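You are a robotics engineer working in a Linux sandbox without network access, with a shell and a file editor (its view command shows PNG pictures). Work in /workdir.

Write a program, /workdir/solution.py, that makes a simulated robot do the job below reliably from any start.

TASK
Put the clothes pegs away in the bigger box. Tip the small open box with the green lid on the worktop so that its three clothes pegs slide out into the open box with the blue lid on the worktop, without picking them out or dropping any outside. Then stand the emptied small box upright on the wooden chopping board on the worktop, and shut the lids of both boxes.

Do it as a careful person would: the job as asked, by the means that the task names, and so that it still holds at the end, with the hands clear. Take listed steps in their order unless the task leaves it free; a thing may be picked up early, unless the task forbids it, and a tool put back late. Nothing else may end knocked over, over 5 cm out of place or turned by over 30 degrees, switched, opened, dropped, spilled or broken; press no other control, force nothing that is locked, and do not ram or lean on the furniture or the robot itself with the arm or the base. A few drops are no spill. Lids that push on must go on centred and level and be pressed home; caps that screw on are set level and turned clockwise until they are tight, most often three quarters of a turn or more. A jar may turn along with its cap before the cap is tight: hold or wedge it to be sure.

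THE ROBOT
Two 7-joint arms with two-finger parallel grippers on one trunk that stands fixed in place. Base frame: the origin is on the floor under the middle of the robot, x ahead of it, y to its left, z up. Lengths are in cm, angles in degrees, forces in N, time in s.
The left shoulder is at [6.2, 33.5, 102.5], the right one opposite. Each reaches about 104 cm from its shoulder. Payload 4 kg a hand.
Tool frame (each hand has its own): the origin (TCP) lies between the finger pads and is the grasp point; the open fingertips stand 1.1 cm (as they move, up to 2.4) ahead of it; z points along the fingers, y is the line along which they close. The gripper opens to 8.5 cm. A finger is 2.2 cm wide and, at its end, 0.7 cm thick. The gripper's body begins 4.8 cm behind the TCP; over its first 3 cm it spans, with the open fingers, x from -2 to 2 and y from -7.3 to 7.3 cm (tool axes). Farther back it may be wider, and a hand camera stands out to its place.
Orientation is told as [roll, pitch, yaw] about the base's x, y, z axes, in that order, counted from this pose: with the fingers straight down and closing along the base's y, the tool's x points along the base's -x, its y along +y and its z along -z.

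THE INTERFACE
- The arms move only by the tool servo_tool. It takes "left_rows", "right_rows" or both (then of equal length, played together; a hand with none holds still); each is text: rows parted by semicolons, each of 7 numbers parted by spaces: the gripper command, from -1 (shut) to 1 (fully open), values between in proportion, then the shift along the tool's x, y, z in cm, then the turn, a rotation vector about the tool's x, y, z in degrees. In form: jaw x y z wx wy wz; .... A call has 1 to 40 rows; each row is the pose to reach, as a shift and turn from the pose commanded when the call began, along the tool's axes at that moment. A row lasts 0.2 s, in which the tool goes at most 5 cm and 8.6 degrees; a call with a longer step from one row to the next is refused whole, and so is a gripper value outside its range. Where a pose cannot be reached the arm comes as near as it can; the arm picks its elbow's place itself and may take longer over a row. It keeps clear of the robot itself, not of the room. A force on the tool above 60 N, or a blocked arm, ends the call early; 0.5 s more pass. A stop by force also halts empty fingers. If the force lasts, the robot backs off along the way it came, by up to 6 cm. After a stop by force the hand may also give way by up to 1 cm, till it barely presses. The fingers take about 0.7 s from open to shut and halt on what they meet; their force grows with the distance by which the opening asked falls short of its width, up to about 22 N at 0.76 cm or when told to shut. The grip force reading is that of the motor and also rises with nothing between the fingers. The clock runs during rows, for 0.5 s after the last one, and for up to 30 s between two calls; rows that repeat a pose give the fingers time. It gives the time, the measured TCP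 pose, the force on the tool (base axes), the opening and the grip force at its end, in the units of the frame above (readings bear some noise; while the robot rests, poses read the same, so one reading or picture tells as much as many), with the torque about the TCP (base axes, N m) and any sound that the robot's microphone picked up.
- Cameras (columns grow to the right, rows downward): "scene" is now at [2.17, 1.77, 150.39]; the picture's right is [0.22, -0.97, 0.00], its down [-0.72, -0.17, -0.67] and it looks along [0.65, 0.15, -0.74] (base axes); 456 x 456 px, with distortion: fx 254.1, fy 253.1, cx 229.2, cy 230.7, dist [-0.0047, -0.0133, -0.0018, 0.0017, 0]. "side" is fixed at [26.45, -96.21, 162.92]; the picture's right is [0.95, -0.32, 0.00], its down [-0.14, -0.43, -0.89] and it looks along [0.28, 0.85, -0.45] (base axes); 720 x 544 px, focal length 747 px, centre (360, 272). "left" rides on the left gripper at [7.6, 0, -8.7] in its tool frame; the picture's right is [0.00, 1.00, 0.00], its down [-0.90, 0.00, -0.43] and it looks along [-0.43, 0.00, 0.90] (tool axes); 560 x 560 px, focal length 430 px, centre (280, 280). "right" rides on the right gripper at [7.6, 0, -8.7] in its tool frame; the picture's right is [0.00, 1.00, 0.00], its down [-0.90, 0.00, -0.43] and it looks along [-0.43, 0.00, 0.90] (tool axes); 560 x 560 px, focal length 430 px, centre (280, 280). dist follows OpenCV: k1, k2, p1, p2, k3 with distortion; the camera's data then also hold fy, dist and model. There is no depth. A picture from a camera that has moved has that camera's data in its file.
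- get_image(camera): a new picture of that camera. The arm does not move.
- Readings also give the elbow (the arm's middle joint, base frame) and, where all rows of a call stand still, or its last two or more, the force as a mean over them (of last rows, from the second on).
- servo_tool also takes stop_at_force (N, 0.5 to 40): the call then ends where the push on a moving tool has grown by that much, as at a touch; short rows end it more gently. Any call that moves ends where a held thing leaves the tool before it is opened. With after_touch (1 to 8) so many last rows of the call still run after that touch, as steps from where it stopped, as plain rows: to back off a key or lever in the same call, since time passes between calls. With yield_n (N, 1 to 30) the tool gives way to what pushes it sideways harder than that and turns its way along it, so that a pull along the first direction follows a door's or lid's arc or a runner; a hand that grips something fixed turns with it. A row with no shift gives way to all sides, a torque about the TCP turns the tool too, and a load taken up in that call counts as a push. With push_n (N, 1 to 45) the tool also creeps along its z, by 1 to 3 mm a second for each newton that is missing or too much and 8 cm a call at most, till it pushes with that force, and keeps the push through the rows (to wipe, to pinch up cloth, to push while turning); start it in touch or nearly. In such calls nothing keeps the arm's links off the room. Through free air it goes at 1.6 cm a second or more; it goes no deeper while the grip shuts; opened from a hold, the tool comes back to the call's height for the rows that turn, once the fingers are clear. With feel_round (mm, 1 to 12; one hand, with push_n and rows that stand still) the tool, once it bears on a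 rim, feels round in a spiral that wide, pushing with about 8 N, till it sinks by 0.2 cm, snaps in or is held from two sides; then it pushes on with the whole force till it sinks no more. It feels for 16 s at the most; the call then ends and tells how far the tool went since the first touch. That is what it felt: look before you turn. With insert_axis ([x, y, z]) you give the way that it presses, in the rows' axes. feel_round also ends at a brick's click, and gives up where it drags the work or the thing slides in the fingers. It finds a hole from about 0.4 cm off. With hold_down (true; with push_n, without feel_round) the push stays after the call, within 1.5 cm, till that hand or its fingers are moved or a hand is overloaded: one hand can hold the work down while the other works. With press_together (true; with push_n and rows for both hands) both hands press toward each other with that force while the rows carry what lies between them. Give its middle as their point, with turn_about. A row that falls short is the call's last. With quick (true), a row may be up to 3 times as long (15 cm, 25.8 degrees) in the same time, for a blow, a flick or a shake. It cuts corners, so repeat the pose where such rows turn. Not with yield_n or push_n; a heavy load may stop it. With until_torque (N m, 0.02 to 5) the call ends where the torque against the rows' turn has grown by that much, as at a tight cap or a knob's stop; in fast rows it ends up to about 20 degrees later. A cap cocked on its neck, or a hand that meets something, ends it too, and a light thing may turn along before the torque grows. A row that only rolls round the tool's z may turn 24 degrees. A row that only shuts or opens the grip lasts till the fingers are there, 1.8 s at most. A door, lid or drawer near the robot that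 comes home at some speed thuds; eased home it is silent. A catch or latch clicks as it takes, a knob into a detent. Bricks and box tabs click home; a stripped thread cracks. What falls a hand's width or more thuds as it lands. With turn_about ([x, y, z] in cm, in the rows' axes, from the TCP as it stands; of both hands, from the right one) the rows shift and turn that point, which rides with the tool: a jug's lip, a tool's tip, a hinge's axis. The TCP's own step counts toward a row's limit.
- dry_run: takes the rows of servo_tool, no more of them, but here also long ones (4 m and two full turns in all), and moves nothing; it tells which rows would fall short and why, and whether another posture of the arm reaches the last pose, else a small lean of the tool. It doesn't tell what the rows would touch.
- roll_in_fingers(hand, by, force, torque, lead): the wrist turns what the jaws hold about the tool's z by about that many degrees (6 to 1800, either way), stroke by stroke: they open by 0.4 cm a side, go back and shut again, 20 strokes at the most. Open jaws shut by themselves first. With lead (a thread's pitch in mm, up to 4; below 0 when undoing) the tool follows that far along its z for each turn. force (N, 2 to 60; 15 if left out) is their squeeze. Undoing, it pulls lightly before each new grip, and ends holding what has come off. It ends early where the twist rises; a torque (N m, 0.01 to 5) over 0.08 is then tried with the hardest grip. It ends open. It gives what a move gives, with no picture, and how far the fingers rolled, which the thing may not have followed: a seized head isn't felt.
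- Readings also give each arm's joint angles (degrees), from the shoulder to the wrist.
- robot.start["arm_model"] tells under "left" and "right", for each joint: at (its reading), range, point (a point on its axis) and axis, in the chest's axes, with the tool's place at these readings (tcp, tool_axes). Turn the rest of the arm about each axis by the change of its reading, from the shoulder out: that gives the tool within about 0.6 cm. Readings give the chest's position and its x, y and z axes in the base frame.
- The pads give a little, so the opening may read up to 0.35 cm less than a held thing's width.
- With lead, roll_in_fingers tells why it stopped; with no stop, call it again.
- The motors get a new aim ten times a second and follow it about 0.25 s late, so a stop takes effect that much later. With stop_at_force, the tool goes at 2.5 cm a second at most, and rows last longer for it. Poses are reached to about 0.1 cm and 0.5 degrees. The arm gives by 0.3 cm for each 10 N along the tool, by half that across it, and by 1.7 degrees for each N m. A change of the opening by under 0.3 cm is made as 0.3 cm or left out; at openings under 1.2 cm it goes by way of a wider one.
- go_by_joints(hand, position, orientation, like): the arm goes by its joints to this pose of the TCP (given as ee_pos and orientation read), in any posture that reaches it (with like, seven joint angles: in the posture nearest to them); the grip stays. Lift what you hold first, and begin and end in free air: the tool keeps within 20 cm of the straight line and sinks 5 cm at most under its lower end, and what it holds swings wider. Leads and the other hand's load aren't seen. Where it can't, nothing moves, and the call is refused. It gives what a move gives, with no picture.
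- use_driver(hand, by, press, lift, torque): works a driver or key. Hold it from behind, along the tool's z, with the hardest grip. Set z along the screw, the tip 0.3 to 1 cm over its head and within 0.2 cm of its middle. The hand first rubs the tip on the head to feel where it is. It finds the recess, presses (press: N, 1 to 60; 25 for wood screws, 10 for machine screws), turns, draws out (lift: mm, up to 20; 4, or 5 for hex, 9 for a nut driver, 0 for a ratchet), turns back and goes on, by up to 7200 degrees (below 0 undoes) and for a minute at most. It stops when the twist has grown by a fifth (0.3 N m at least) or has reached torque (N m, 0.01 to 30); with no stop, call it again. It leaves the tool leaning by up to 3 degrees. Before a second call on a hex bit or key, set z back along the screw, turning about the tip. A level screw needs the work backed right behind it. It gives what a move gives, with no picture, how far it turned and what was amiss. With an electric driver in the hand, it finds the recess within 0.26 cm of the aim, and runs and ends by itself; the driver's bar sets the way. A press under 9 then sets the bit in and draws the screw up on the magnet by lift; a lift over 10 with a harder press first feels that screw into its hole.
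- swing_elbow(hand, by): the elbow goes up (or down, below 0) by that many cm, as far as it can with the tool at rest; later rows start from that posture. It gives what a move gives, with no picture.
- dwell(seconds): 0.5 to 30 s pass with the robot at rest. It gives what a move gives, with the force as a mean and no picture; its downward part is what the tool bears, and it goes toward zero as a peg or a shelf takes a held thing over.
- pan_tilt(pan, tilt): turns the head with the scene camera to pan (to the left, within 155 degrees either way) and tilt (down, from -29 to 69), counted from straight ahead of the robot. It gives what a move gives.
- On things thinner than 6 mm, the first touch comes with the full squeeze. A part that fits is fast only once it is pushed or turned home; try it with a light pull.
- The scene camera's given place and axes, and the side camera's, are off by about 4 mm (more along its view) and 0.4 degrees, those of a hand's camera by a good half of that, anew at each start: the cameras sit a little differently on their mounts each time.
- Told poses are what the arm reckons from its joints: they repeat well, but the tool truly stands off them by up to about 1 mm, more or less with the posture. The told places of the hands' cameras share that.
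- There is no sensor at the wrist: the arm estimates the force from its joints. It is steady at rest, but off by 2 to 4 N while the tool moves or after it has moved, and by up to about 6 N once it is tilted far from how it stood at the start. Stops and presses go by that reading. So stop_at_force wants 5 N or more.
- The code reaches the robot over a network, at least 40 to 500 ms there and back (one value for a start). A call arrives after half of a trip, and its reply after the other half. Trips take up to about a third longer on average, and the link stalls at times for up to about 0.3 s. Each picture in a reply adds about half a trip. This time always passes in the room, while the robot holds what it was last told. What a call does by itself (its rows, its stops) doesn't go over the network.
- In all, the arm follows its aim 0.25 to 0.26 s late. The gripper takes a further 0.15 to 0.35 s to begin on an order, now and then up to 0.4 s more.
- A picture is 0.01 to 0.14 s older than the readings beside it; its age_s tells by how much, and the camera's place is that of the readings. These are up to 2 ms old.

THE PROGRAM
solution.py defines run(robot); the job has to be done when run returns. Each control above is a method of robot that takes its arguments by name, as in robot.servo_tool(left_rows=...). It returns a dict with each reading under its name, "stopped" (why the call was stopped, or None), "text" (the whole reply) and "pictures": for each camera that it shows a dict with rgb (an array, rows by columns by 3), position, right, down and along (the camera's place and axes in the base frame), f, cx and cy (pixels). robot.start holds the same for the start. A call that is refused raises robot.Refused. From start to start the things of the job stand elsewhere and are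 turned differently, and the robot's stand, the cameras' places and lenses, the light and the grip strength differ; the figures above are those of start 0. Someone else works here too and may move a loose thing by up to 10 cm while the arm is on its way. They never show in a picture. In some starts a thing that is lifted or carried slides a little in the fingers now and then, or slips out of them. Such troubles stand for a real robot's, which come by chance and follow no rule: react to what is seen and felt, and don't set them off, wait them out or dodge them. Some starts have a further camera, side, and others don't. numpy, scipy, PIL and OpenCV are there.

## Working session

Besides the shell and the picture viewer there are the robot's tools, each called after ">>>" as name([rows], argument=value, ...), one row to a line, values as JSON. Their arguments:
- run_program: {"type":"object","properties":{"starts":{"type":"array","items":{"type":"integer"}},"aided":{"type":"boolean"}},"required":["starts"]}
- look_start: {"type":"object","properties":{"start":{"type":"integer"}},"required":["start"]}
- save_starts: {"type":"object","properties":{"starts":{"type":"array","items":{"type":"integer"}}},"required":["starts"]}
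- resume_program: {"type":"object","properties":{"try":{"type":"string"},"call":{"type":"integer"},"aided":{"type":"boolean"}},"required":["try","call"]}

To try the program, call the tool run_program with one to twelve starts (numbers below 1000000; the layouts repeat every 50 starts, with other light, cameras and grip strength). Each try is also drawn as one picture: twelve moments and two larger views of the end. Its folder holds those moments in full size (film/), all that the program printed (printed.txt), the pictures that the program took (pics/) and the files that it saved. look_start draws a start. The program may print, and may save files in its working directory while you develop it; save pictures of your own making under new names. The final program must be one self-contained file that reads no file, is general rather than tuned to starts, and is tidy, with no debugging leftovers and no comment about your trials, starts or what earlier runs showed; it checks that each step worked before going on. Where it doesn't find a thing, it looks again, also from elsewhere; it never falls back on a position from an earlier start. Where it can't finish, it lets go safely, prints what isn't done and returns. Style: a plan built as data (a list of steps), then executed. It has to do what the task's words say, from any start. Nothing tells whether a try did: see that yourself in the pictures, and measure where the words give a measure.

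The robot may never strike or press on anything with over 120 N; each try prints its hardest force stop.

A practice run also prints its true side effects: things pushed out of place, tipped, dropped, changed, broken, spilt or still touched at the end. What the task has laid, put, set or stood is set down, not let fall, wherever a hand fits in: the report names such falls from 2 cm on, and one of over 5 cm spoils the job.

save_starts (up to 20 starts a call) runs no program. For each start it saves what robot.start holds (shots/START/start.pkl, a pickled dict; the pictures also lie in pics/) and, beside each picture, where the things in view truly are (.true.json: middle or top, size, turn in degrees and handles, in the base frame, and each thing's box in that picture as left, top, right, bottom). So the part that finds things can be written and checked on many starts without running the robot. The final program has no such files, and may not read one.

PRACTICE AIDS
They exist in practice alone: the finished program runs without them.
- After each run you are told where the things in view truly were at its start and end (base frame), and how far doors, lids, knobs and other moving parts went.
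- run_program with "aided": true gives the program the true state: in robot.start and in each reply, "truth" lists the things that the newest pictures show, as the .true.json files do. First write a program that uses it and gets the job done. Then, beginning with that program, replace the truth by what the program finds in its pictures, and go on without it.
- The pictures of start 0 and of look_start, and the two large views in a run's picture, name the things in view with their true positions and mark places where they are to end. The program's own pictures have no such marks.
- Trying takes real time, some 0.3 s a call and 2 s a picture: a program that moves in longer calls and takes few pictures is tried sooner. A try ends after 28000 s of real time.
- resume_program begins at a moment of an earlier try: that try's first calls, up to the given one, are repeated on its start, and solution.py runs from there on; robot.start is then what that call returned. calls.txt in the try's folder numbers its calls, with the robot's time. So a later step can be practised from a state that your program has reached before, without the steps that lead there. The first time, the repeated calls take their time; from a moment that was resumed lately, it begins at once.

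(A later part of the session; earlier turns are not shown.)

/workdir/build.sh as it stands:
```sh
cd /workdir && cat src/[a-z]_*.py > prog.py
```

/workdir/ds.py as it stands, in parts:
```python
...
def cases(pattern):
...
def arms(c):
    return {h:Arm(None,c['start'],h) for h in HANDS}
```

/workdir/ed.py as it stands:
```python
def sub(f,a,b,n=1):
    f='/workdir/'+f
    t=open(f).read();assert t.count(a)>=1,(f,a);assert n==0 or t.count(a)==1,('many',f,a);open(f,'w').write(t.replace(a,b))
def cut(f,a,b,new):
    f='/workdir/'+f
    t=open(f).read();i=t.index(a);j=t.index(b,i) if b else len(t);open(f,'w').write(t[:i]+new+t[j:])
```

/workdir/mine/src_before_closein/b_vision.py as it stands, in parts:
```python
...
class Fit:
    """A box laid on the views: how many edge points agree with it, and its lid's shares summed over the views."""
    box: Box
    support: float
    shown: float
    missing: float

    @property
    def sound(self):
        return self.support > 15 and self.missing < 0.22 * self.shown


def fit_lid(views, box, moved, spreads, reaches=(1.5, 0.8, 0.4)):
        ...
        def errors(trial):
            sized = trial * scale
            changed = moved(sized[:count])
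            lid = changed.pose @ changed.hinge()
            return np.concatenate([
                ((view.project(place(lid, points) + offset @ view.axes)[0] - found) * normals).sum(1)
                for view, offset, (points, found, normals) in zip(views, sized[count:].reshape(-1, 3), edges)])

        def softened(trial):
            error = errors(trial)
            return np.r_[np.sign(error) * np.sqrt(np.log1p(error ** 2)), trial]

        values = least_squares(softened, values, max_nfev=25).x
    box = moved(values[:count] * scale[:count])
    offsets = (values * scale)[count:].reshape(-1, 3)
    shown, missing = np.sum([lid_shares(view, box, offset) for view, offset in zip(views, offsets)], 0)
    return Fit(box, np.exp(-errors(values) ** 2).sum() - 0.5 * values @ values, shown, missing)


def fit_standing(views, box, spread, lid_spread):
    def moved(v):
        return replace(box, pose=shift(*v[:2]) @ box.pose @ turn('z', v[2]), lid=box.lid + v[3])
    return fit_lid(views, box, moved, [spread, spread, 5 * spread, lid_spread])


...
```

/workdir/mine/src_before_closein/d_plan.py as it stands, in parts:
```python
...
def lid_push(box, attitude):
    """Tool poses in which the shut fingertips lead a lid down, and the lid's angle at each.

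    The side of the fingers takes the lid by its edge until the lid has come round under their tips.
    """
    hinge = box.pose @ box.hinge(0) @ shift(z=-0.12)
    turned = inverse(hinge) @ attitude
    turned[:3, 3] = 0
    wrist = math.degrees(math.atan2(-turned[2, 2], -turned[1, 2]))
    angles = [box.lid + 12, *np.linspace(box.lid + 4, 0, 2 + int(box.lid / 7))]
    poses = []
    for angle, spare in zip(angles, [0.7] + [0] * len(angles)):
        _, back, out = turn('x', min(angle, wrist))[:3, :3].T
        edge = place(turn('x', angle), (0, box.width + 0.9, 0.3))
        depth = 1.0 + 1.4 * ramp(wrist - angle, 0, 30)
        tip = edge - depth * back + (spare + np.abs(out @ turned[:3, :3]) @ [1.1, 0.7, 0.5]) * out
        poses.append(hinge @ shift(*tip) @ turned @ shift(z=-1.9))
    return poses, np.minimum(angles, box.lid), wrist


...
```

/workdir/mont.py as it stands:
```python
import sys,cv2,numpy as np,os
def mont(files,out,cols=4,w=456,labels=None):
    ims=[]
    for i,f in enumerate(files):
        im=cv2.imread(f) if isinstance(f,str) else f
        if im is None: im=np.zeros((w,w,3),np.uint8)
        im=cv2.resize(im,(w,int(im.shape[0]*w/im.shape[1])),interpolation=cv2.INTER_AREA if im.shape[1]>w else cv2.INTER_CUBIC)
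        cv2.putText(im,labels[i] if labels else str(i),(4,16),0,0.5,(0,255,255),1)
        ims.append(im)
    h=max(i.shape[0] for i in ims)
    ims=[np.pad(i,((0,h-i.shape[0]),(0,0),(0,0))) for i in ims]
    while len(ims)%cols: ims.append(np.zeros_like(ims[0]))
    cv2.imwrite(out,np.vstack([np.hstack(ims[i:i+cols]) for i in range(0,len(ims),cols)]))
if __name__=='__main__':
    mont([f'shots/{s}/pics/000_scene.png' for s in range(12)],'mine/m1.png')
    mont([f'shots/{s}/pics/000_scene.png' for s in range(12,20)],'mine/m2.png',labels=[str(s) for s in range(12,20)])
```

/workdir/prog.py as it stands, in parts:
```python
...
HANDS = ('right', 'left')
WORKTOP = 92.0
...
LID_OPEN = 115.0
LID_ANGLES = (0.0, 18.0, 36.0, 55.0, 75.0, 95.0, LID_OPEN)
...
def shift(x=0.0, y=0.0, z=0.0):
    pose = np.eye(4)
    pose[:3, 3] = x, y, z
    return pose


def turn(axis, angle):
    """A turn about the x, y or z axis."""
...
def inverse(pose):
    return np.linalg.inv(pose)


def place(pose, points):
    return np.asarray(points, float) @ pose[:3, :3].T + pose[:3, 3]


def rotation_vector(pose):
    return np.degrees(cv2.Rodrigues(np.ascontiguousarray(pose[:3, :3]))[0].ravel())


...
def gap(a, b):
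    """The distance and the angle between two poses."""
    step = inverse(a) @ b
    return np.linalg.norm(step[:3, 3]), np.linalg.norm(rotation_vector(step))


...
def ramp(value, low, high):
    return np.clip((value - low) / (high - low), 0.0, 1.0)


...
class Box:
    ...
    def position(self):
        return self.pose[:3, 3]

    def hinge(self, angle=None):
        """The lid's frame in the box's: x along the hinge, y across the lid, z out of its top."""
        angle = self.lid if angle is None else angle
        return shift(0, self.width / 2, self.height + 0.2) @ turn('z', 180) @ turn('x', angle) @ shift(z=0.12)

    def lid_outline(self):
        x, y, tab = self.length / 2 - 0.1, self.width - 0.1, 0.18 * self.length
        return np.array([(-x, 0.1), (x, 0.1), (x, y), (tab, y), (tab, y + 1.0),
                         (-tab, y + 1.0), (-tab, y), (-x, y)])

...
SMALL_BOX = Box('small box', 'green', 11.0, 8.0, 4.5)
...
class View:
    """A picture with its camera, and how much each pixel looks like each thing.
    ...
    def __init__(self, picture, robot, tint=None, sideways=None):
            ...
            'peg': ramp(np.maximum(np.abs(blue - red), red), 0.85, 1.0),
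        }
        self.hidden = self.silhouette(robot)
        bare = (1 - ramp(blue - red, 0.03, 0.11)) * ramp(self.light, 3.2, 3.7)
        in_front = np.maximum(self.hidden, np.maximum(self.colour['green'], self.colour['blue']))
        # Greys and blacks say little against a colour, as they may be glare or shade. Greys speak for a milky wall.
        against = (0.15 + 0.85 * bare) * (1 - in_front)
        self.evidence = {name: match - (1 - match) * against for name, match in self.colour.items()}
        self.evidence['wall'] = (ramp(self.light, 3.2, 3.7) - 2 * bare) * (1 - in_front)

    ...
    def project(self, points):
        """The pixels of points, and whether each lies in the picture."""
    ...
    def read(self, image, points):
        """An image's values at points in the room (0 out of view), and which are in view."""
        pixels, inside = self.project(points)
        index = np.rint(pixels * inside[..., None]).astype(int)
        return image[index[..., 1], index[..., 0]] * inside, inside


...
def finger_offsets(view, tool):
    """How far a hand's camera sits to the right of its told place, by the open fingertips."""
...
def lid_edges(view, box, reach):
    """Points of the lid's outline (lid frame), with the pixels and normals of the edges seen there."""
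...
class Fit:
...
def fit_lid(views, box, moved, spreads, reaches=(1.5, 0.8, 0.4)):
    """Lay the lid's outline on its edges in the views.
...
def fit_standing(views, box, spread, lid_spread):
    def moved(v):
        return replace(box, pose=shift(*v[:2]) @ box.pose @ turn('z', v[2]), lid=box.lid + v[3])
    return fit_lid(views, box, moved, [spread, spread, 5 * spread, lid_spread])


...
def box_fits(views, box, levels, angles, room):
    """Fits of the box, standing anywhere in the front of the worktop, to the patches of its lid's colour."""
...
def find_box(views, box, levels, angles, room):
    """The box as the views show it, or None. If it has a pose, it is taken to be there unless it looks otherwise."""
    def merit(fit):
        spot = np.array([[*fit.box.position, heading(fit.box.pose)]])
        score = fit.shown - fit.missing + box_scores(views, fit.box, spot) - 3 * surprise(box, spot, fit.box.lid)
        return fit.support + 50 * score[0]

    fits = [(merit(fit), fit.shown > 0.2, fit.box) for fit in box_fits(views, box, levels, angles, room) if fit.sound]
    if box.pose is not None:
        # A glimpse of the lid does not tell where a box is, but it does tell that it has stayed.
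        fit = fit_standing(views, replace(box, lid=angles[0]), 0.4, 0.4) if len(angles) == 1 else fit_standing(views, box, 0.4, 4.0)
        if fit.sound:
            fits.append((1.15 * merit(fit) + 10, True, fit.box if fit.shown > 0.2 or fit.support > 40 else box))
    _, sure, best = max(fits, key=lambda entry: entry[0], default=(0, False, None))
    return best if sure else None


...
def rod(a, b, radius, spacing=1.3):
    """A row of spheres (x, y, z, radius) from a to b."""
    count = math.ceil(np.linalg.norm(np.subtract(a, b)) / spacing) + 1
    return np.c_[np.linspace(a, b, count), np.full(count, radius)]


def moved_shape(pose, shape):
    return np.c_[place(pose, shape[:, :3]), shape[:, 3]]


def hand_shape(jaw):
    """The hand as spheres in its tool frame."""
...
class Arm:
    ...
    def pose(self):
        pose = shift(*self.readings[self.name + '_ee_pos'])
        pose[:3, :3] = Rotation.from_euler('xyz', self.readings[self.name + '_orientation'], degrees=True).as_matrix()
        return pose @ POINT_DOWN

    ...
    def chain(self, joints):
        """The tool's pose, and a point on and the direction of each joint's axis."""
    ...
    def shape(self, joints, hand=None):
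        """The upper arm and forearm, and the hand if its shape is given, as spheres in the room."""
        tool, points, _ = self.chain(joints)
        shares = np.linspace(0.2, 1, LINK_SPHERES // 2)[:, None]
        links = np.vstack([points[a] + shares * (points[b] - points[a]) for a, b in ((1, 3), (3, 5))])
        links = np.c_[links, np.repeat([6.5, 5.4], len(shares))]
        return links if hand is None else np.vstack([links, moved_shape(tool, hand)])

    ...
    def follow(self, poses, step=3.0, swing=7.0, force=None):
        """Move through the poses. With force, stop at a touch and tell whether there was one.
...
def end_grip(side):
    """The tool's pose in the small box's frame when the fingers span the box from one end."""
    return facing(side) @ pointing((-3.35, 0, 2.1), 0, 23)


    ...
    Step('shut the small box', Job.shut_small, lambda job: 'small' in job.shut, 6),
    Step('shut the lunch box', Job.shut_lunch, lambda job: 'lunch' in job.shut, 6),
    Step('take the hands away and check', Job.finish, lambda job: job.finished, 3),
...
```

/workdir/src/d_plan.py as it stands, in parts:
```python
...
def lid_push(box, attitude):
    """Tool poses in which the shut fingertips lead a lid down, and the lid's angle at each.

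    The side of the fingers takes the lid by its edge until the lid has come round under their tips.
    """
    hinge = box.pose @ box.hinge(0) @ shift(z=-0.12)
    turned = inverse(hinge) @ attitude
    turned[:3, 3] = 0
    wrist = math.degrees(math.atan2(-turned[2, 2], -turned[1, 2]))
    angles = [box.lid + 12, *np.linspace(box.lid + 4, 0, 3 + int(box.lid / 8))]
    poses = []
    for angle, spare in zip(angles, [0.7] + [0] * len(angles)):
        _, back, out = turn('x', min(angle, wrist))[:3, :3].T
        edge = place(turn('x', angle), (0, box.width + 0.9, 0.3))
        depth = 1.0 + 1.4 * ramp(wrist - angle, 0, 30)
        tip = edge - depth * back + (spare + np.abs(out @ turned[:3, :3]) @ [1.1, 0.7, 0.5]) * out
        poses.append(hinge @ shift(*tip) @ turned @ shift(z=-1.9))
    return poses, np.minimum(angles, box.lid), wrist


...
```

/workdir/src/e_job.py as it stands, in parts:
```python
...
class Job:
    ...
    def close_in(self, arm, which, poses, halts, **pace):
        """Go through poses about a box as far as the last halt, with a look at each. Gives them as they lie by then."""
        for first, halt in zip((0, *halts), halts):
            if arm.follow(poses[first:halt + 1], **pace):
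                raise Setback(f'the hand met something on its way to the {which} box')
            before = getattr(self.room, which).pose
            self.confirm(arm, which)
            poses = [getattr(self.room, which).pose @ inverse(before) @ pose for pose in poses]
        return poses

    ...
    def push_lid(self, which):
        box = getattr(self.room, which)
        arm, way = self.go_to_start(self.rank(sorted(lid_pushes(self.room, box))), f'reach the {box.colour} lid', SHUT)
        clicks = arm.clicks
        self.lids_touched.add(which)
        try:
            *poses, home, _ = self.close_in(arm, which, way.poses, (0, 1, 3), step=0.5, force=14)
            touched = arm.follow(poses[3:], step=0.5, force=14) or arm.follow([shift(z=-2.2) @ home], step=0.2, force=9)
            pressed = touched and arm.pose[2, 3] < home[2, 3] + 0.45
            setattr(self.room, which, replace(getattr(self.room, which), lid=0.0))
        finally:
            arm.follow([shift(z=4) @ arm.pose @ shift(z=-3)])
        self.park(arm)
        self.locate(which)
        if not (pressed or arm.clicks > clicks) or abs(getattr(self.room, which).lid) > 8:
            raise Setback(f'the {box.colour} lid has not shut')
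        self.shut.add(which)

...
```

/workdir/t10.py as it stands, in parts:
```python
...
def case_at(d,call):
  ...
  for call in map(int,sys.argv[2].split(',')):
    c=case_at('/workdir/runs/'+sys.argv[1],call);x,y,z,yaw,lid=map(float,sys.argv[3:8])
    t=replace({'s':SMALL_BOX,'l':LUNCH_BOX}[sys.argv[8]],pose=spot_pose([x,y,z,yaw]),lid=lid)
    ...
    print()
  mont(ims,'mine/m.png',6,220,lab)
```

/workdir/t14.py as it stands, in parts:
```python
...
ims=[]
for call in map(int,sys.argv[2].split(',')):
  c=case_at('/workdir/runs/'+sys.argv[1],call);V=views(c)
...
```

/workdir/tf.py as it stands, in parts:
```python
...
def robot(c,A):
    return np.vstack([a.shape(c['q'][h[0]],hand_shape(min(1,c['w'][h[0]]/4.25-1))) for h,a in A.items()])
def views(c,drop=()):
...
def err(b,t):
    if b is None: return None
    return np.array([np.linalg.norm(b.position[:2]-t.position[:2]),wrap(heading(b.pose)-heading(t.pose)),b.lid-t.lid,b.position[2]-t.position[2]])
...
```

```bash
cd /workdir; cat > t16.py <<'E'
"""t16.py low high pattern: blue finder over cases with another threshold"""
import sys,types,re
src=open('prog.py').read()
a,b=sys.argv[1:3]
src2=re.sub(r"'blue': ramp\(blue - red, [\d.]+, [\d.]+\)",f"'blue': ramp(blue - red, {a}, {b})",src)
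m=types.ModuleType('prog');sys.modules['prog']=m;exec(compile(src2,'prog','exec'),m.__dict__)
from tf import *
rng=np.random.default_rng(0);res={};T0=time.time();E=[]
for c in cases(sys.argv[3]):
    t=c['truth']
    if t.colour!='blue' or t.position[1]>30: continue
    lids='shut the lunch' in c['step'] and t.lid<100 or 'check' in c['step'];angles=LID_ANGLES if lids else (LID_OPEN,)
    V=views(c,('side',));out=[]
    near=replace(t,pose=shift(*rng.normal(0,0.25,2))@t.pose@turn('z',rng.normal(0,1)))
    an=rng.uniform(0,6.3);r=rng.uniform(2.5,10);far=replace(t,pose=shift(r*np.cos(an),r*np.sin(an))@t.pose@turn('z',rng.normal(0,15)))
    for name,bx in (('near',near),('far',far)):
        e=err(find_box(V,bx,(WORKTOP,),angles,c['edge']),t);lim=1 if name=='near' else 2
        k='none' if e is None else 'gross' if e[0]>2 or abs(e[1])>8 else 'off' if e[0]>0.7*lim or abs(e[1])>3*lim or abs(e[2])>4*lim else 'ok'
        res[name,k]=res.get((name,k),0)+1
        if k=='ok': E.append(np.abs(e))
        else: out.append(f'{name} {e}')
    if out: print(c['id'],*out,flush=True)
print(sorted(res.items()),np.mean(E,0).round(3).tolist(),time.time()-T0)
E
export OMP_NUM_THREADS=1 OPENBLAS_NUM_THREADS=1
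(python3 t16.py 0.2 0.38 '02[459]*' > /tmp/a.txt 2>&1 &  python3 t16.py 0.32 0.52 '02[459]*' > /tmp/b.txt 2>&1; wait); cat /tmp/a.txt; echo; cat /tmp/b.txt
```

```text
024_start100:30 far None
024_start100:112 near [ 0.7 -0.5  0.4  0. ]
024_start101:56 near [0.9 2.2 0.7 0. ]
024_start105:54 far [ 2.2  1.4 -0.4  0. ]
024_start122:31 near None far None
024_start129:125 near [ 0.8 -0.5  0.2  0. ]
024_start134:13 near [0.7 0.3 0.1 0. ]
024_start134:37 near [ 0.8  0.2 -0.3  0. ] far None
024_start134:119 far None
025_start101:55 near [0.8 4.6 0.3 0. ] far [1.4 4.7 0.1 0. ]
025_start105:54 far [ 1.4  0.7 -0.5  0. ]
025_start109:108 near [ 0.8 -0.6 -0.1  0. ]
025_start139:9 near [ 0.7 -0.1  0.1  0. ]
025_start139:30 far None
025_start139:119 near None far None
029_start105:59 far [ 3.   2.1 -0.3  0. ]
029_start105:64 far [ 2.5 -0.1 -0.   0. ]
029_start105:165 far [ 2.2 -2.   5.3  0. ]
029_start114:31 far None
029_start114:36 near [ 0.8  1.1 -0.1  0. ] far [3.2 0.9 0.  0. ]
029_start114:41 near [ 0.9  1.  -0.   0. ] far [1.5 1.1 0.  0. ]
029_start115:31 near [ 0.7 -0.5  0.3  0. ] far [ 4.9  3.1 -0.1  0. ]
029_start115:36 near None far None
029_start116:31 near None far None
029_start116:36 far None
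029_start116:41 near None far None
029_start117:66 far [  96.3 -159.2    0.     0. ]
029_start118:61 near [ 0.9 -0.7  0.3  0. ]
029_start118:181 near [ 1.3 -1.   2.7  0. ] far [ 2.4 -0.5  2.3  0. ]
029_start119:61 far None
029_start120:37 far None
029_start120:42 near None far None
029_start121:41 near [ 0.7  0.  -0.4  0. ]
029_start124:71 far [1.7 1.5 0.1 0. ]
029_start124:169 far [ 2.8 -2.8 -1.4  0. ]
[(('far', 'gross'), 9), (('far', 'none'), 14), (('far', 'off'), 4), (('far', 'ok'), 218), (('near', 'none'), 6), (('near', 'off'), 14), (('near', 'ok'), 225)] [0.363, 0.336, 0.303, 0.0] 273.9140284061432

024_start100:112 near [ 0.8 -0.4  0.4  0. ]
024_start101:56 near None
024_start111:55 far [ 1.8 -0.8  0.1  0. ]
024_start122:31 near None far None
024_start129:9 near [ 0.7 -0.2 -0.4  0. ]
024_start129:125 far [ 2.7 -0.1  0.2  0. ]
024_start134:13 far None
024_start134:37 far None
024_start134:119 far None
024_start134:124 far None
025_start101:55 near None far None
025_start109:108 near [0.8 0.4 0.  0. ]
025_start112:103 near [ 0.7 -0.4  2.   0. ] far [ 4.1 -0.6  2.   0. ]
025_start113:31 far [ 2.1 -2.4  0.1  0. ]
025_start129:9 near [ 0.9 -0.2 -0.4  0. ]
025_start129:116 far None
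025_start139:30 far None
025_start139:119 far None
029_start105:165 far None
029_start114:31 near [7.8 1.9 0.  0. ] far [7.8 1.9 0.  0. ]
029_start114:36 near [ 0.8  1.  -0.1  0. ]
029_start114:41 near [ 1.1  1.1 -0.1  0. ] far [ 7.  30.1 -0.   0. ]
029_start115:31 near [ 0.7 -0.1  0.5  0. ]
029_start115:36 near None far None
029_start115:41 near None far None
029_start116:31 near [ 0.9 -2.8 -0.   0. ]
029_start116:36 near [ 2.   0.2 -0.1  0. ] far [ 2.   0.2 -0.1  0. ]
029_start116:41 near None far None
029_start116:159 near [ 1.1  0.9 -0.   0. ]
029_start117:66 far None
029_start118:61 near [ 0.9 -0.4  0.2  0. ]
029_start119:66 near None far None
029_start119:71 far [ 1.8 -0.3  0.3  0. ]
029_start119:160 far [ 2.7 -1.2  0.4  0. ]
029_start120:37 far None
029_start120:42 near None far None
029_start124:71 near [ 0.8 -0.3  0.1  0. ]
029_start124:165 far [ 1.7 -0.9  0.2  0. ]
029_start124:169 near [ 2.4 -0.1 -0.1  0. ] far [ 2.4 -0.1 -0.1  0. ]
[(('far', 'gross'), 8), (('far', 'none'), 17), (('far', 'off'), 3), (('far', 'ok'), 217), (('near', 'gross'), 3), (('near', 'none'), 8), (('near', 'off'), 12), (('near', 'ok'), 222)] [0.377, 0.345, 0.348, 0.0] 270.00468158721924
```

```bash
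cd /workdir; python3 - <<'E'
from ed import *
sub('tf.py',"    return np.vstack([a.shape(c['q'][h[0]],hand_shape(min(1,c['w'][h[0]]/4.25-1))) for h,a in A.items()])",
"    return np.vstack([a.shape(c['q'][h[0]],hand_shape(min(1,c['w'][h[0]]/4.25-1))) for h,a in A.items()]+[moved_shape(a.chain(c['q'][h[0]])[0]@inverse(end_grip(1)),rod((-3, 0, 2.2), (3, 0, 2.2), 3.8, 2)) for h,a in A.items() if 7.3<c['w'][h[0]]<8.3])")
sub('t16.py',"src=open('prog.py').read()\na,b=sys.argv[1:3]\n","src2=open(sys.argv[1]).read()\n")
cut('t16.py',"src2=re.sub","m=types","")
sub('t16.py',"sys.argv[3]","sys.argv[2]")
E
cp prog.py /tmp/old.py; python3 - <<'E'
from ed import *
f='src/b_vision.py'
sub(f,"""        self.evidence['wall'] =""","""        # White may look pale blue beside the worktop, so only a deep blue speaks fully for a lid.
        self.evidence['blue'] = np.minimum(self.evidence['blue'], ramp(blue - red, 0.25, 0.7))
        self.evidence['wall'] =""")
sub(f,"""    fits = [(merit(fit), fit.shown > 0.2, fit.box) for fit in box_fits(views, box, levels, angles, room) if fit.sound]
    if box.pose is not None:
        # A glimpse of the lid does not tell where a box is, but it does tell that it has stayed.
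        fit = fit_standing(views, replace(box, lid=angles[0]), 0.4, 0.4) if len(angles) == 1 else fit_standing(views, box, 0.4, 4.0)
""","""    fits = [(merit(fit), fit.shown > 0.2, fit.box) for fit in box_fits(views, box, levels, angles, room) if fit.sound]
    if box.pose is not None:
        fit = fit_standing(views, replace(box, lid=angles[0]), 0.4, 0.4) if len(angles) == 1 else fit_standing(views, box, 0.4, 4.0)
        # A box is looked for far away only if it is seen to have gone.
        fits = [entry for entry in fits if fit.missing > 0.1 or gap(entry[2].pose, box.pose)[0] < 16]
        # A glimpse of the lid does not tell where a box is, but it does tell that it has stayed.
""")
E
sh build.sh; export OMP_NUM_THREADS=1 OPENBLAS_NUM_THREADS=1
(python3 t16.py /tmp/old.py '02[459]*' > /tmp/a.txt 2>&1 &  python3 t16.py prog.py '02[459]*' > /tmp/b.txt 2>&1; wait); cat /tmp/a.txt; echo; cat /tmp/b.txt
```

```text
024_start100:30 far None
024_start100:112 near [ 0.7 -0.5  0.4  0. ]
024_start129:125 near [ 0.8 -0.5  0.2  0. ]
024_start134:13 near [0.7 0.3 0.1 0. ]
024_start134:37 near [ 0.8  0.2 -0.3  0. ] far None
024_start134:119 far None
025_start109:108 near [ 0.8 -0.6 -0.1  0. ]
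025_start139:9 near [ 0.7 -0.1  0.1  0. ]
025_start139:30 far None
025_start139:119 near None far None
029_start105:165 far [ 2.2 -2.   5.3  0. ]
029_start114:31 far None
029_start114:36 near [ 0.8  1.  -0.   0. ] far [ 3.2  0.8 -0.   0. ]
029_start114:41 near [ 1.   1.5 -0.2  0. ] far [ 3.2  1.5 -0.3  0. ]
029_start115:31 far [ 4.2  0.2 -0.   0. ]
029_start115:36 far [ 4.  -0.2 -0.   0. ]
029_start115:41 far [ 4.1 -0.2 -0.1  0. ]
029_start116:31 near [0.8 0.1 0.  0. ]
029_start117:66 far None
029_start118:181 near [ 1.3 -1.   2.7  0. ] far [ 2.4 -0.5  2.3  0. ]
029_start119:61 far None
029_start119:66 far [ 3.2 -0.2  0.1  0. ]
029_start120:37 far None
029_start120:42 near None far None
029_start124:169 far [ 2.8 -2.8 -1.4  0. ]
[(('far', 'gross'), 9), (('far', 'none'), 10), (('far', 'ok'), 226), (('near', 'none'), 2), (('near', 'off'), 10), (('near', 'ok'), 233)] [0.362, 0.307, 0.299, 0.0] 295.8423409461975

024_start100:112 near [ 0.7 -0.5  0.4  0. ]
024_start101:56 far None
024_start129:125 near [ 0.8 -0.5  0.2  0. ]
024_start134:13 near [0.7 0.3 0.1 0. ] far None
024_start134:37 near [ 0.8  0.2 -0.3  0. ] far None
024_start134:119 far None
024_start134:124 far None
025_start101:55 far None
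025_start109:108 near [ 0.8 -0.6 -0.1  0. ]
025_start139:9 near [ 0.7 -0.1  0.1  0. ]
025_start139:30 far None
025_start139:119 near None far None
029_start105:165 far [ 2.4 -0.7  5.3  0. ]
029_start114:31 far None
029_start114:36 near [ 0.8  1.  -0.   0. ] far [ 6.8  1.  -0.   0. ]
029_start114:41 near [ 1.   1.5 -0.2  0. ] far [ 9.5 -1.1  0.   0. ]
029_start115:31 far [ 4.2  0.2 -0.   0. ]
029_start116:31 near [0.8 0.1 0.  0. ]
029_start117:66 far None
029_start118:181 near [ 1.3 -1.   2.7  0. ] far [ 2.5 -0.3  2.3  0. ]
029_start119:61 far None
029_start120:37 far None
029_start120:42 near None far None
029_start124:169 near [ 2.4 -0.3 -0.1  0. ] far [ 2.4 -0.3 -0.1  0. ]
[(('far', 'gross'), 6), (('far', 'none'), 13), (('far', 'ok'), 226), (('near', 'gross'), 1), (('near', 'none'), 2), (('near', 'off'), 10), (('near', 'ok'), 232)] [0.367, 0.306, 0.294, 0.0] 298.31257581710815
```

```bash
cd /workdir; python3 - <<'E'
from ed import *
f='src/e_job.py'
cut(f,"        clicks = arm.clicks\n","            pressed = touched",'''        clicks = arm.clicks
        try:
            *poses, home, _ = self.close_in(arm, which, way.poses, (0, 1, 2), step=0.5, force=14)
            self.lids_touched.add(which)
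            touched = arm.follow(poses[2:], step=0.5, force=14) or arm.follow([shift(z=-2.2) @ home], step=0.2, force=9)
''')
sub(f,"""            if arm.follow(poses[first:halt + 1], **pace):
                raise""","""            if arm.follow(poses[first:halt + 1], **pace):
                self.lids_touched.add(which)
                raise""")
sub('src/d_plan.py',"3 + int(box.lid / 8)","2 + int(box.lid / 7)")
f='src/b_vision.py'
sub(f,"""    support: float
""","""    support: float
    leeway: float
""")
sub(f,"""        values = least_squares(softened, values, max_nfev=25).x
""","""        result = least_squares(softened, values, max_nfev=25)
        values = result.x
""")
sub(f,"""    return Fit(box, np.exp(-errors(values) ** 2).sum() - 0.5 * values @ values, shown, missing)""","""    doubt = np.linalg.inv(result.jac.T @ result.jac)[:2, :2] * np.outer(scale[:2], scale[:2])
    return Fit(box, np.exp(-errors(values) ** 2).sum() - 0.5 * values @ values, np.linalg.norm(doubt, 2) ** 0.5, shown, missing)""")
E
sh build.sh; cat > t17.py <<'E'
from tf import *
import pickle
rng=np.random.default_rng(0);out=[]
for c in cases(sys.argv[1]):
    t=c['truth']
    if t.colour!=sys.argv[2] or t.position[1]>45 and t.colour=='blue': continue
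    lids=t.lid<108 or 'check' in c['step'];angles=LID_ANGLES if lids else (LID_OPEN,)
    if lids and rng.random()<0.6: continue
    V=views(c,('side',))
    an=rng.uniform(0,6.3);r=rng.uniform(2.5,10);far=replace(t,pose=shift(r*np.cos(an),r*np.sin(an))@t.pose@turn('z',rng.normal(0,15)))
    lv=(t.position[2],)
    fits=[f for f in box_fits(V,far,lv,angles,c['edge']) if f.sound]
    if fits:
        f=max(fits,key=lambda f:f.support+50*(f.shown-f.missing));e=err(f.box,t);out.append((c['id'],e[0],e[1],f.leeway,f.shown,f.support))
pickle.dump(out,open(f'/tmp/t17{sys.argv[2]}.pkl','wb'))
a=np.array([o[1:] for o in out]);print(len(a),'leeway pct',np.percentile(a[:,2],[10,50,75,90,95,99]).round(2).tolist())
for o in out:
    if o[1]>1 or o[3]>0.9 or o[4]<0.2: print(o[0],np.round(o[1:],2).tolist())
E
export OMP_NUM_THREADS=1 OPENBLAS_NUM_THREADS=1
(python3 t17.py '02[459]*' blue > /tmp/a.txt 2>&1 &  python3 t17.py '02[459]*' green > /tmp/b.txt 2>&1; wait); cat /tmp/a.txt; echo; cat /tmp/b.txt
```

```text
202 leeway pct [0.23, 0.3, 0.38, 0.53, 0.93, 1.15]
024_start101:56 [0.42, -1.0, 0.52, 0.2, 30.67]
024_start105:54 [0.25, -0.72, 0.94, 0.42, 108.31]
024_start131:128 [0.15, 0.39, 1.0, 0.83, 130.53]
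024_start134:13 [1.37, 0.48, 0.26, 0.19, 79.13]
024_start134:37 [0.98, -0.59, 0.22, 0.13, 53.15]
024_start134:119 [1.2, 0.63, 0.53, 0.15, 102.48]
024_start134:124 [0.74, 0.16, 0.69, 0.18, 50.11]
025_start104:120 [0.34, 0.02, 0.99, 0.72, 139.75]
025_start105:54 [0.26, -0.64, 0.94, 0.4, 113.07]
025_start106:31 [1.12, -1.06, 0.75, 0.29, 41.98]
025_start112:114 [0.2, -0.02, 0.99, 0.82, 131.83]
025_start139:30 [0.89, -0.5, 0.42, 0.06, 29.8]
025_start139:119 [0.86, 0.13, 0.31, 0.09, 78.29]
029_start105:59 [0.23, -0.69, 0.94, 0.39, 107.89]
029_start105:165 [2.37, -0.68, 0.3, 0.33, 63.07]
029_start114:36 [6.76, 0.99, 0.9, 0.37, 24.77]
029_start114:41 [9.49, -1.15, 1.67, 0.4, 17.82]
029_start114:124 [1.12, 0.26, 0.3, 1.13, 132.92]
029_start115:31 [4.15, 0.2, 0.56, 0.76, 72.3]
029_start118:181 [2.48, -0.35, 0.26, 0.62, 77.74]
029_start119:9 [1.2, 0.17, 0.46, 1.14, 187.96]
029_start119:66 [0.31, -0.37, 1.19, 0.21, 24.43]
029_start119:156 [0.6, -0.37, 0.93, 1.2, 143.5]
029_start120:37 [1.04, -1.04, 1.15, 0.17, 18.26]
029_start124:169 [2.42, -0.33, 0.97, 0.38, 87.53]

286 leeway pct [0.2, 0.26, 0.35, 0.89, 1.12, 1.32]
024_start101:28 [0.78, 0.1, 0.95, 1.05, 72.74]
024_start102:79 [1.31, 0.5, 1.09, 1.0, 71.42]
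024_start102:117 [1.06, 0.3, 1.14, 0.72, 79.84]
024_start102:142 [1.1, 0.17, 1.14, 0.72, 79.71]
024_start105:102 [1.34, 3.73, 0.34, 0.1, 17.84]
024_start108:85 [0.13, 0.01, 0.26, 0.18, 36.0]
024_start108:128 [1.47, 0.57, 1.12, 0.97, 72.3]
024_start108:148 [1.25, 0.66, 1.11, 0.97, 73.09]
024_start111:158 [0.34, -0.11, 1.0, 0.77, 74.03]
024_start122:130 [0.89, 0.28, 1.14, 1.01, 73.83]
024_start129:88 [0.44, -0.91, 0.47, 0.07, 44.15]
024_start131:82 [1.67, 1.0, 1.07, 1.11, 71.81]
024_start137:92 [1.06, -0.3, 0.81, 0.97, 78.83]
025_start101:76 [0.53, 0.21, 0.27, 0.14, 33.29]
025_start101:119 [0.78, -0.7, 1.14, 0.64, 73.24]
025_start101:139 [0.75, -0.64, 1.14, 0.64, 72.94]
025_start104:85 [0.23, -0.06, 1.11, 0.51, 98.5]
025_start104:98 [0.48, -0.47, 1.32, 0.5, 58.64]
025_start104:111 [0.46, 0.21, 1.09, 0.68, 72.26]
025_start105:107 [1.21, -0.49, 0.69, 1.11, 73.5]
025_start106:80 [0.7, -1.88, 1.32, 0.58, 59.9]
025_start106:93 [0.72, -0.67, 1.11, 0.88, 77.69]
025_start106:115 [0.72, -0.67, 1.11, 0.88, 78.13]
025_start110:98 [2.57, 0.93, 0.57, 0.05, 54.45]
025_start110:125 [0.47, 1.34, 1.12, 0.8, 74.15]
025_start112:68 [1.34, -0.21, 0.43, 0.07, 42.82]
025_start113:80 [1.0, -1.54, 1.35, 0.6, 55.78]
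025_start129:79 [1.81, -0.13, 0.48, 0.08, 58.08]
025_start139:108 [0.69, -0.02, 1.1, 1.03, 81.98]
029_start103:194 [0.36, -1.34, 1.02, 0.85, 72.1]
029_start105:108 [0.77, 1.2, 0.53, 0.06, 53.36]
029_start105:112 [1.12, 0.39, 0.47, 0.07, 38.63]
029_start114:102 [0.98, -2.95, 1.55, 0.41, 40.75]
029_start115:97 [0.4, 2.27, 0.18, 0.14, 33.62]
029_start116:108 [1.81, -0.12, 0.32, 0.21, 87.93]
029_start116:112 [2.01, -0.27, 0.45, 0.18, 76.44]
029_start118:138 [1.14, 0.08, 1.32, 0.43, 60.91]
029_start118:161 [0.05, 0.41, 1.09, 0.67, 79.28]
029_start118:195 [0.07, 0.41, 1.09, 0.67, 79.17]
029_start119:91 [1.25, 0.07, 0.65, 0.22, 28.94]
029_start119:176 [0.36, 0.51, 1.26, 1.02, 67.74]
029_start120:76 [1.26, -0.77, 0.34, 0.59, 111.91]
029_start120:92 [2.73, 1.05, 1.46, 0.4, 62.3]
029_start121:81 [1.36, 0.83, 0.21, 0.13, 46.88]
029_start121:85 [0.69, 0.99, 0.19, 0.11, 34.56]
029_start123:99 [1.56, 0.3, 0.3, 0.46, 86.44]
029_start123:115 [0.99, -0.83, 1.19, 0.52, 66.87]
029_start124:123 [2.04, 0.13, 0.27, 0.39, 70.99]
029_start124:156 [1.61, 0.67, 1.05, 0.74, 80.15]
```

```bash
cd /workdir; python3 - <<'E'
from ed import *
f='src/b_vision.py'
sub(f,"    leeway: float\n","")
sub(f,"""        result = least_squares(softened, values, max_nfev=25)
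        values = result.x
""","""        values = least_squares(softened, values, max_nfev=25).x
""")
cut(f,"    doubt = np.linalg.inv","\n\n\ndef fit_standing","    return Fit(box, np.exp(-errors(values) ** 2).sum() - 0.5 * values @ values, shown, missing)")
E
sh build.sh; grep -E "  grip |STEP|thud" runs/029_start119/log.txt | cut -c1-110 | sed -n 3,20p; grep -E "  grip " runs/025_start110/log.txt | cut -c1-100;  grep -v " pic " runs/029_start116/log.txt | sed -n '/STEP stand/,/STEP take/p' | head -24| cut -c1-200
```

```text
[ 33   76.0] STEP take the small box
[ 55  114.7]   grip [-0.8 -0.1 -1.2] [2.1 3.4 0.1] [1.  0.4 0.1] pegs [[53.4, 7.0, 92.9], [52.4, 8.8, 92.9], [
[ 55  114.7] STEP tip the pegs into the lunch box
[ 56  114.7]   grip [-0. -0.  0.] [0.  0.1 0. ] [-0.3 -0.2  0.1] pegs [[53.4, 7.0, 92.9], [52.4, 8.8, 92.9], [
[ 62  123.3]   grip [ 0.  -0.   0.1] [-0.2 -0.8  0. ] [-0.5 -0.1  0.1] pegs [[51.4, -20.7, 111.1], [51.4, -18.
[ 67  127.6]   grip [-0.  -0.   0.4] [-0.4 -1.   0. ] [-0.8  0.1  0.1] pegs [[51.6, -19.1, 107.2], [51.5, -18.
[ 72  130.7]   grip [ 0.  -0.   0.4] [-0.6 -0.9 -0. ] [-0.8  0.2  0.1] pegs [[51.7, -18.1, 105.8], [51.6, -18.
[ 73  137.1]    servo l 25 j-1.0 [ 47.7 -13.8 107.4] err [ 0. -0.  0.] F [-3.3 -4.1 -3.7] w 8.0 [  63.6   46.5
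[ 75  142.7]   grip [ 0.1 -0.   0.4] [-0.8 -1.6  0. ] [-0.8  0.   0.1] pegs [[53.7, -6.8, 93.5], [53.9, -8.2, 
[ 75  142.7] STEP stand the small box on the board
[ 79  142.7]   grip [ 0.  -0.   0.3] [-0.9 -1.8  0. ] [-0.8  0.   0.2] pegs [[53.7, -6.8, 93.5], [53.9, -8.2, 
[ 84  153.4]   grip [ 0.1 -0.   0.4] [-1.  -1.5 -0. ] [-0.4 -0.6  0.2] pegs [[53.7, -6.8, 93.5], [53.9, -8.2, 
[ 92  165.1] STEP see that the pegs lie in the lunch box
[ 95  165.1] STEP shut the small box
[147  247.3] STEP shut the lunch box
[173  287.9] STEP take the hands away and check
[ 49  106.2]   grip [ 0.2  0.  -0.6] [ 0.3 -1.1 -0. ] [ 0.3  0.2 -0.3] pegs [[48.6, -1.3, 92.9], [47
[ 50  106.2]   grip [-0.   0.  -0.1] [0.2 0.5 0. ] [ 0.   0.1 -0. ] pegs [[48.6, -1.3, 92.9], [47.6,
[ 59  117.6]   grip [-0.1 -0.   0.1] [0.6 0.7 0. ] [-0.1  0.1  0.1] pegs [[38.5, -31.1, 111.0], [40.
[ 68  139.9]   grip [-0.2 -0.   0.3] [0.8 1.2 0. ] [-0.1  0.3  0.2] pegs [[48.7, -24.3, 93.5], [47.4
[ 72  139.9]   grip [-0.2 -0.   0.1] [0.9 1.4 0. ] [-0.1  0.1  0.2] pegs [[48.7, -24.3, 93.5], [47.4
[ 82  156.0]   grip [-0.5 -0.  -1.2] [2.  4.8 0. ] [ 0.7  1.  -0.4] pegs [[48.7, -24.3, 93.5], [47.4
[ 45   76.4] STEP stand the small box on the board
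[ 49   76.4]   grip [-0.1 -0.  -0.1] [-0.3  0.5 -0. ] [-0.1 -0.1 -0. ] pegs [[56.1, -21.3, 92.9], [55.6, -19.5, 92.9], [55.1, -17.8, 92.9]]
[ 50   85.6]    servo l 23 j-1.0 [60.6 26.  98.5] err [0.1 0.1 0.1] F [ 0.3 -0.4 -1.5] w 8.0 [  46.7   37.3   12.5  107.    77.1   60.8 -139.3] dq 0  
[ 50   85.6]   carry to board c0.6  2.7s
[ 54   85.6]   grip [-0.1  0.  -0. ] [-0.6  0.9 -0. ] [-0.1 -0.1 -0. ] pegs [[56.1, -21.3, 92.9], [55.6, -19.5, 92.9], [55.1, -17.8, 92.9]]
[ 55   87.7]    servo l 2 j-1.0 [60.5 25.9 96.1] err [-0. -0. -0.] F [ 1.5 -0.3 -2. ] w 8.0 [  46.8   40.2   12.7  107.8   78.3   59.9 -143.1] dq 0  
[ 56   89.9]    servo l 12 j-1.0 [60.6 25.9 95.4] err [-0.  -0.   1.1] F [ 0.5 -0.8 -0.1] w 8.0 [  46.8   41.    12.7  107.9   78.6   59.5 -144.1] dq 2 {'stop_at_force': 8} stopped in row 8 (left hand
[ 57   91.5]    servo l 3 j1.0 [60.6 25.9 95.4] err [ 0.  0. -0.] F [ 0.5 -0.8 -0.8] w 8.53 [  46.8   41.    12.7  107.9   78.6   59.5 -144.1] dq 0  
[ 58   95.2]    servo l 15 j1.0 [57.  22.3 96.6] err [-0. -0.  0.] F [ 0.4 -0.6 -1.4] w 8.53 [  52.    39.2   10.4  108.1   73.5   64.9 -143.1] dq 0  
[ 61   95.2]   locate True small [63.  28.4 93.3] 45.6 lid 115.0 ERR [-0.1 -0. ] 0.6 lid 0.1 tilt 0 0.5s
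[ 62   97.5]    servo l 5 j1.0 [ 57.   22.3 103.4] err [ 0. -0. -0.] F [ 0.  -0.2 -0.9] w 8.53 [  51.8   31.5   10.1  105.    70.5   68.7 -132.3] dq 0  
[ 62   97.5] STEP see that the pegs lie in the lunch box
[ 65   97.5]   lunch pegs 0.029
[ 65   97.5] STEP shut the small box
[ 65   97.5] SETBACK no arm can reach the green lid
[ 65   97.5] STEP take the small box
[ 77  113.5] STEP stand the small box on the board
[ 81  113.5]   grip [-0.  -0.  -0.1] [-0.2  0.3 -0. ] [-0.1 -0.1  0.1] pegs [[56.1, -21.3, 92.9], [55.6, -19.5, 92.9], [55.1, -17.8, 92.9]]
[ 82  118.1]    servo l 7 j-1.0 [60.  26.7 98.5] err [-0.  0.  0.] F [ 0.1  0.1 -1.9] w 8.0 [  38.2   31.     4.4  122.4  101.5   56.4 -151.9] dq 0  
[ 82  118.1]   carry to board c0.3  1.3s
[ 86  118.1]   grip [ 0.1 -0.  -0.2] [-0.1  0.1 -0. ] [-0.   0.  -0.1] pegs [[56.1, -21.3, 92.9], [55.6, -19.5, 92.9], [55.1, -17.8, 92.9]]
[ 87  120.0]    servo l 2 j-1.0 [59.9 26.5 96.3] err [-0.  -0.1 -0. ] F [-0.5  0.2 -1.7] w 8.0 [  38.    33.9    4.   123.1  103.6   57.  -156.6] dq 0  
[ 88  122.9]    servo l 12 j-1.0 [60.  26.6 95.4] err [ 0.  -0.   0.9] F [ 0.3 -0.4 -0.5] w 8.0 [  38.    35.5    3.8  123.3  104.6   57.8 -158.6] dq 1 {'stop_at_force': 8} stopped in row 11 (left han
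[ 89  124.4]    servo l 3 j1.0 [60.  26.6 95.4] err [0. 0. 0.] F [-1.  -0.1 -0.7] w 8.53 [  37.8   35.2    3.8  123.1  104.2   57.3 -157.7] dq 1  
```

```bash
cd /workdir; cat > t18.py <<'E'
"""t18.py RUN:call:side ... in-hand fits"""
from t10 import *
ims=[]
for a in sys.argv[1:]:
    run_,call,side=a.split(':');c=case_at('/workdir/runs/'+run_,int(call));side=int(side)
    A=arms(c);h=[h for h in HANDS if 7.3<c['w'][h[0]]<8.3][0];n=[n for n,cam in c['pics'] if cam==h][-1]
    R=np.vstack([x.shape(c['q'][k[0]],hand_shape(min(1,c['w'][k[0]]/4.25-1))) for k,x in A.items()])
    v0=View(pic(c['dir'],0,h),R);o=finger_offsets(v0,A[h].pose);p=pic(c['dir'],n,h);v=View(p,R,v0.tint,float(np.median(o)))
    cam=np.eye(4);cam[:3,:3]=np.transpose([p['right'],p['down'],p['along']]);cam[:3,3]=p['position']
    p0=pic(c['dir'],0,h);c0=np.eye(4);c0[:3,:3]=np.transpose([p0['right'],p0['down'],p0['along']]);c0[:3,3]=p0['position']
    tool=cam@inverse(c0)@A[h].pose;grip=end_grip(side);small=SMALL_BOX
    def moved(v): return replace(small,pose=tool@shift(v[0],v[1],v[2])@turn('y',v[3])@turn('x',v[4])@inverse(grip),lid=small.lid+v[5])
    b0=moved(np.zeros(6));f=fit_lid([v],b0,moved,[1.0,0.1,1.0,10.0,1.0,1.5])
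    d=inverse(grip)@inverse(f.box.pose)@tool;print(a,d[:3,3],rotation_vector(d),round(f.box.lid,1),round(f.support))
    im=v.rgb[:,:,::-1].astype(np.uint8).copy();im[v.hidden>0]=im[v.hidden>0]*0.7+[60,0,0]
    for b,col in ((b0,(0,255,255)),(f.box,(0,0,255))):
        o=b.lid_outline();px=v.project(place(b.pose@b.hinge(),np.c_[o,0*o[:,0]]))[0];cv2.polylines(im,[np.int32(px)],True,col,1)
    for q in lid_edges(v,f.box,0.4)[1]: cv2.circle(im,np.int32(q).tolist(),2,(255,255,255),-1)
    ims.append(im)
mont(ims,'mine/m.png',3,500)
E
python3 t18.py 029_start119:55:-1 025_start110:72:-1 025_start110:82:-1 029_start116:54:1 029_start124:56:-1 029_start119:84:-1
```

```text
029_start119:55:-1 [ 0.  0. -0.] [0. 0. 0.] 115.0 0
025_start110:72:-1 [ 0.   0.  -0.3] [ 0.3 -1.1 -0. ] 114.2 25
025_start110:82:-1 [ 0.   0.  -0.3] [ 0.  -0.6 -0. ] 114.7 27
029_start116:54:1 [ 0.3 -0.  -0.2] [-0.3 -0.5  0. ] 114.2 26Traceback (most recent call last):
  File "/workdir/t18.py", line 6, in <module>
    A=arms(c);h=[h for h in HANDS if 7.3<c['w'][h[0]]<8.3][0];n=[n for n,cam in c['pics'] if cam==h][-1]
                                                                ~~~~~~~~~~~~~~~~~~~~~~~~~~~~~~~~~~~~^^^^
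IndexError: list index out of range
```

View /workdir/mine/m.png

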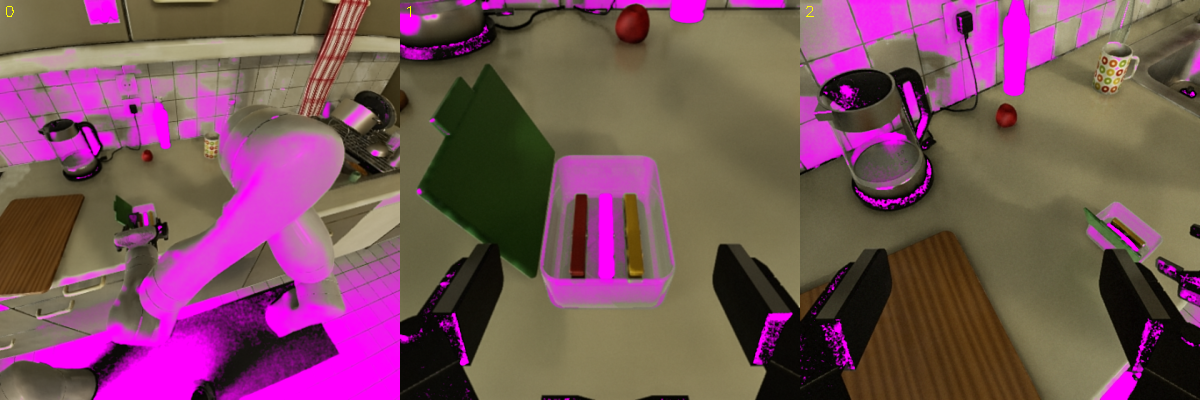

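```bash
cd /workdir; grep "  grip " runs/029_start124/log.txt | cut -c1-70; python3 t18.py 029_start119:55:-1 025_start110:72:-1 025_start110:82:-1 029_start116:54:1 029_start119:56:-1 029_start119:84:-1
```

```text
[ 54  101.5]   grip [-0.1 -0.   0.1] [ 0.  -0.1 -0. ] [-0.3 -0.4  0.2]
[ 55  101.5]   grip [-0. -0.  0.] [0.  0.1 0. ] [-0.3 -0.4  0. ] pegs 
[ 67  117.6]   grip [-0.  -0.   0.3] [0.1 1.  0. ] [-0.   0.5  0.3] pe
[ 72  122.9]   grip [-0. -0.  0.] [0. 0. 0.] [-0.1  0.3  0.2] pegs [[5
[ 77  126.9]   grip [-0.1 -0.   0.4] [0.1 0.2 0. ] [0.2 0.7 0.2] pegs 
[ 80  139.9]   grip [-0.  -0.   0.1] [0.3 0.7 0. ] [-0.   0.3  0.3] pe
[ 84  139.9]   grip [-0.  -0.   0.1] [0.3 0.7 0. ] [-0.   0.3  0.3] pe
[ 95  159.4]   grip [-0.1  0.  -0. ] [0.2 0.7 0. ] [-0.1  0.2  0.2] pe
029_start119:55:-1 [ 0.  0. -0.] [0. 0. 0.] 115.0 0
025_start110:72:-1 [ 0.   0.  -0.3] [ 0.3 -1.1 -0. ] 114.2 25
025_start110:82:-1 [ 0.   0.  -0.3] [ 0.  -0.6 -0. ] 114.7 27
029_start116:54:1 [ 0.3 -0.  -0.2] [-0.3 -0.5  0. ] 114.2 26
029_start119:56:-1 [ 0.  0. -0.] [0. 0. 0.] 115.0 0
029_start119:84:-1 [-0. -0.  0.] [0. 0. 0.] 115.0 0
```

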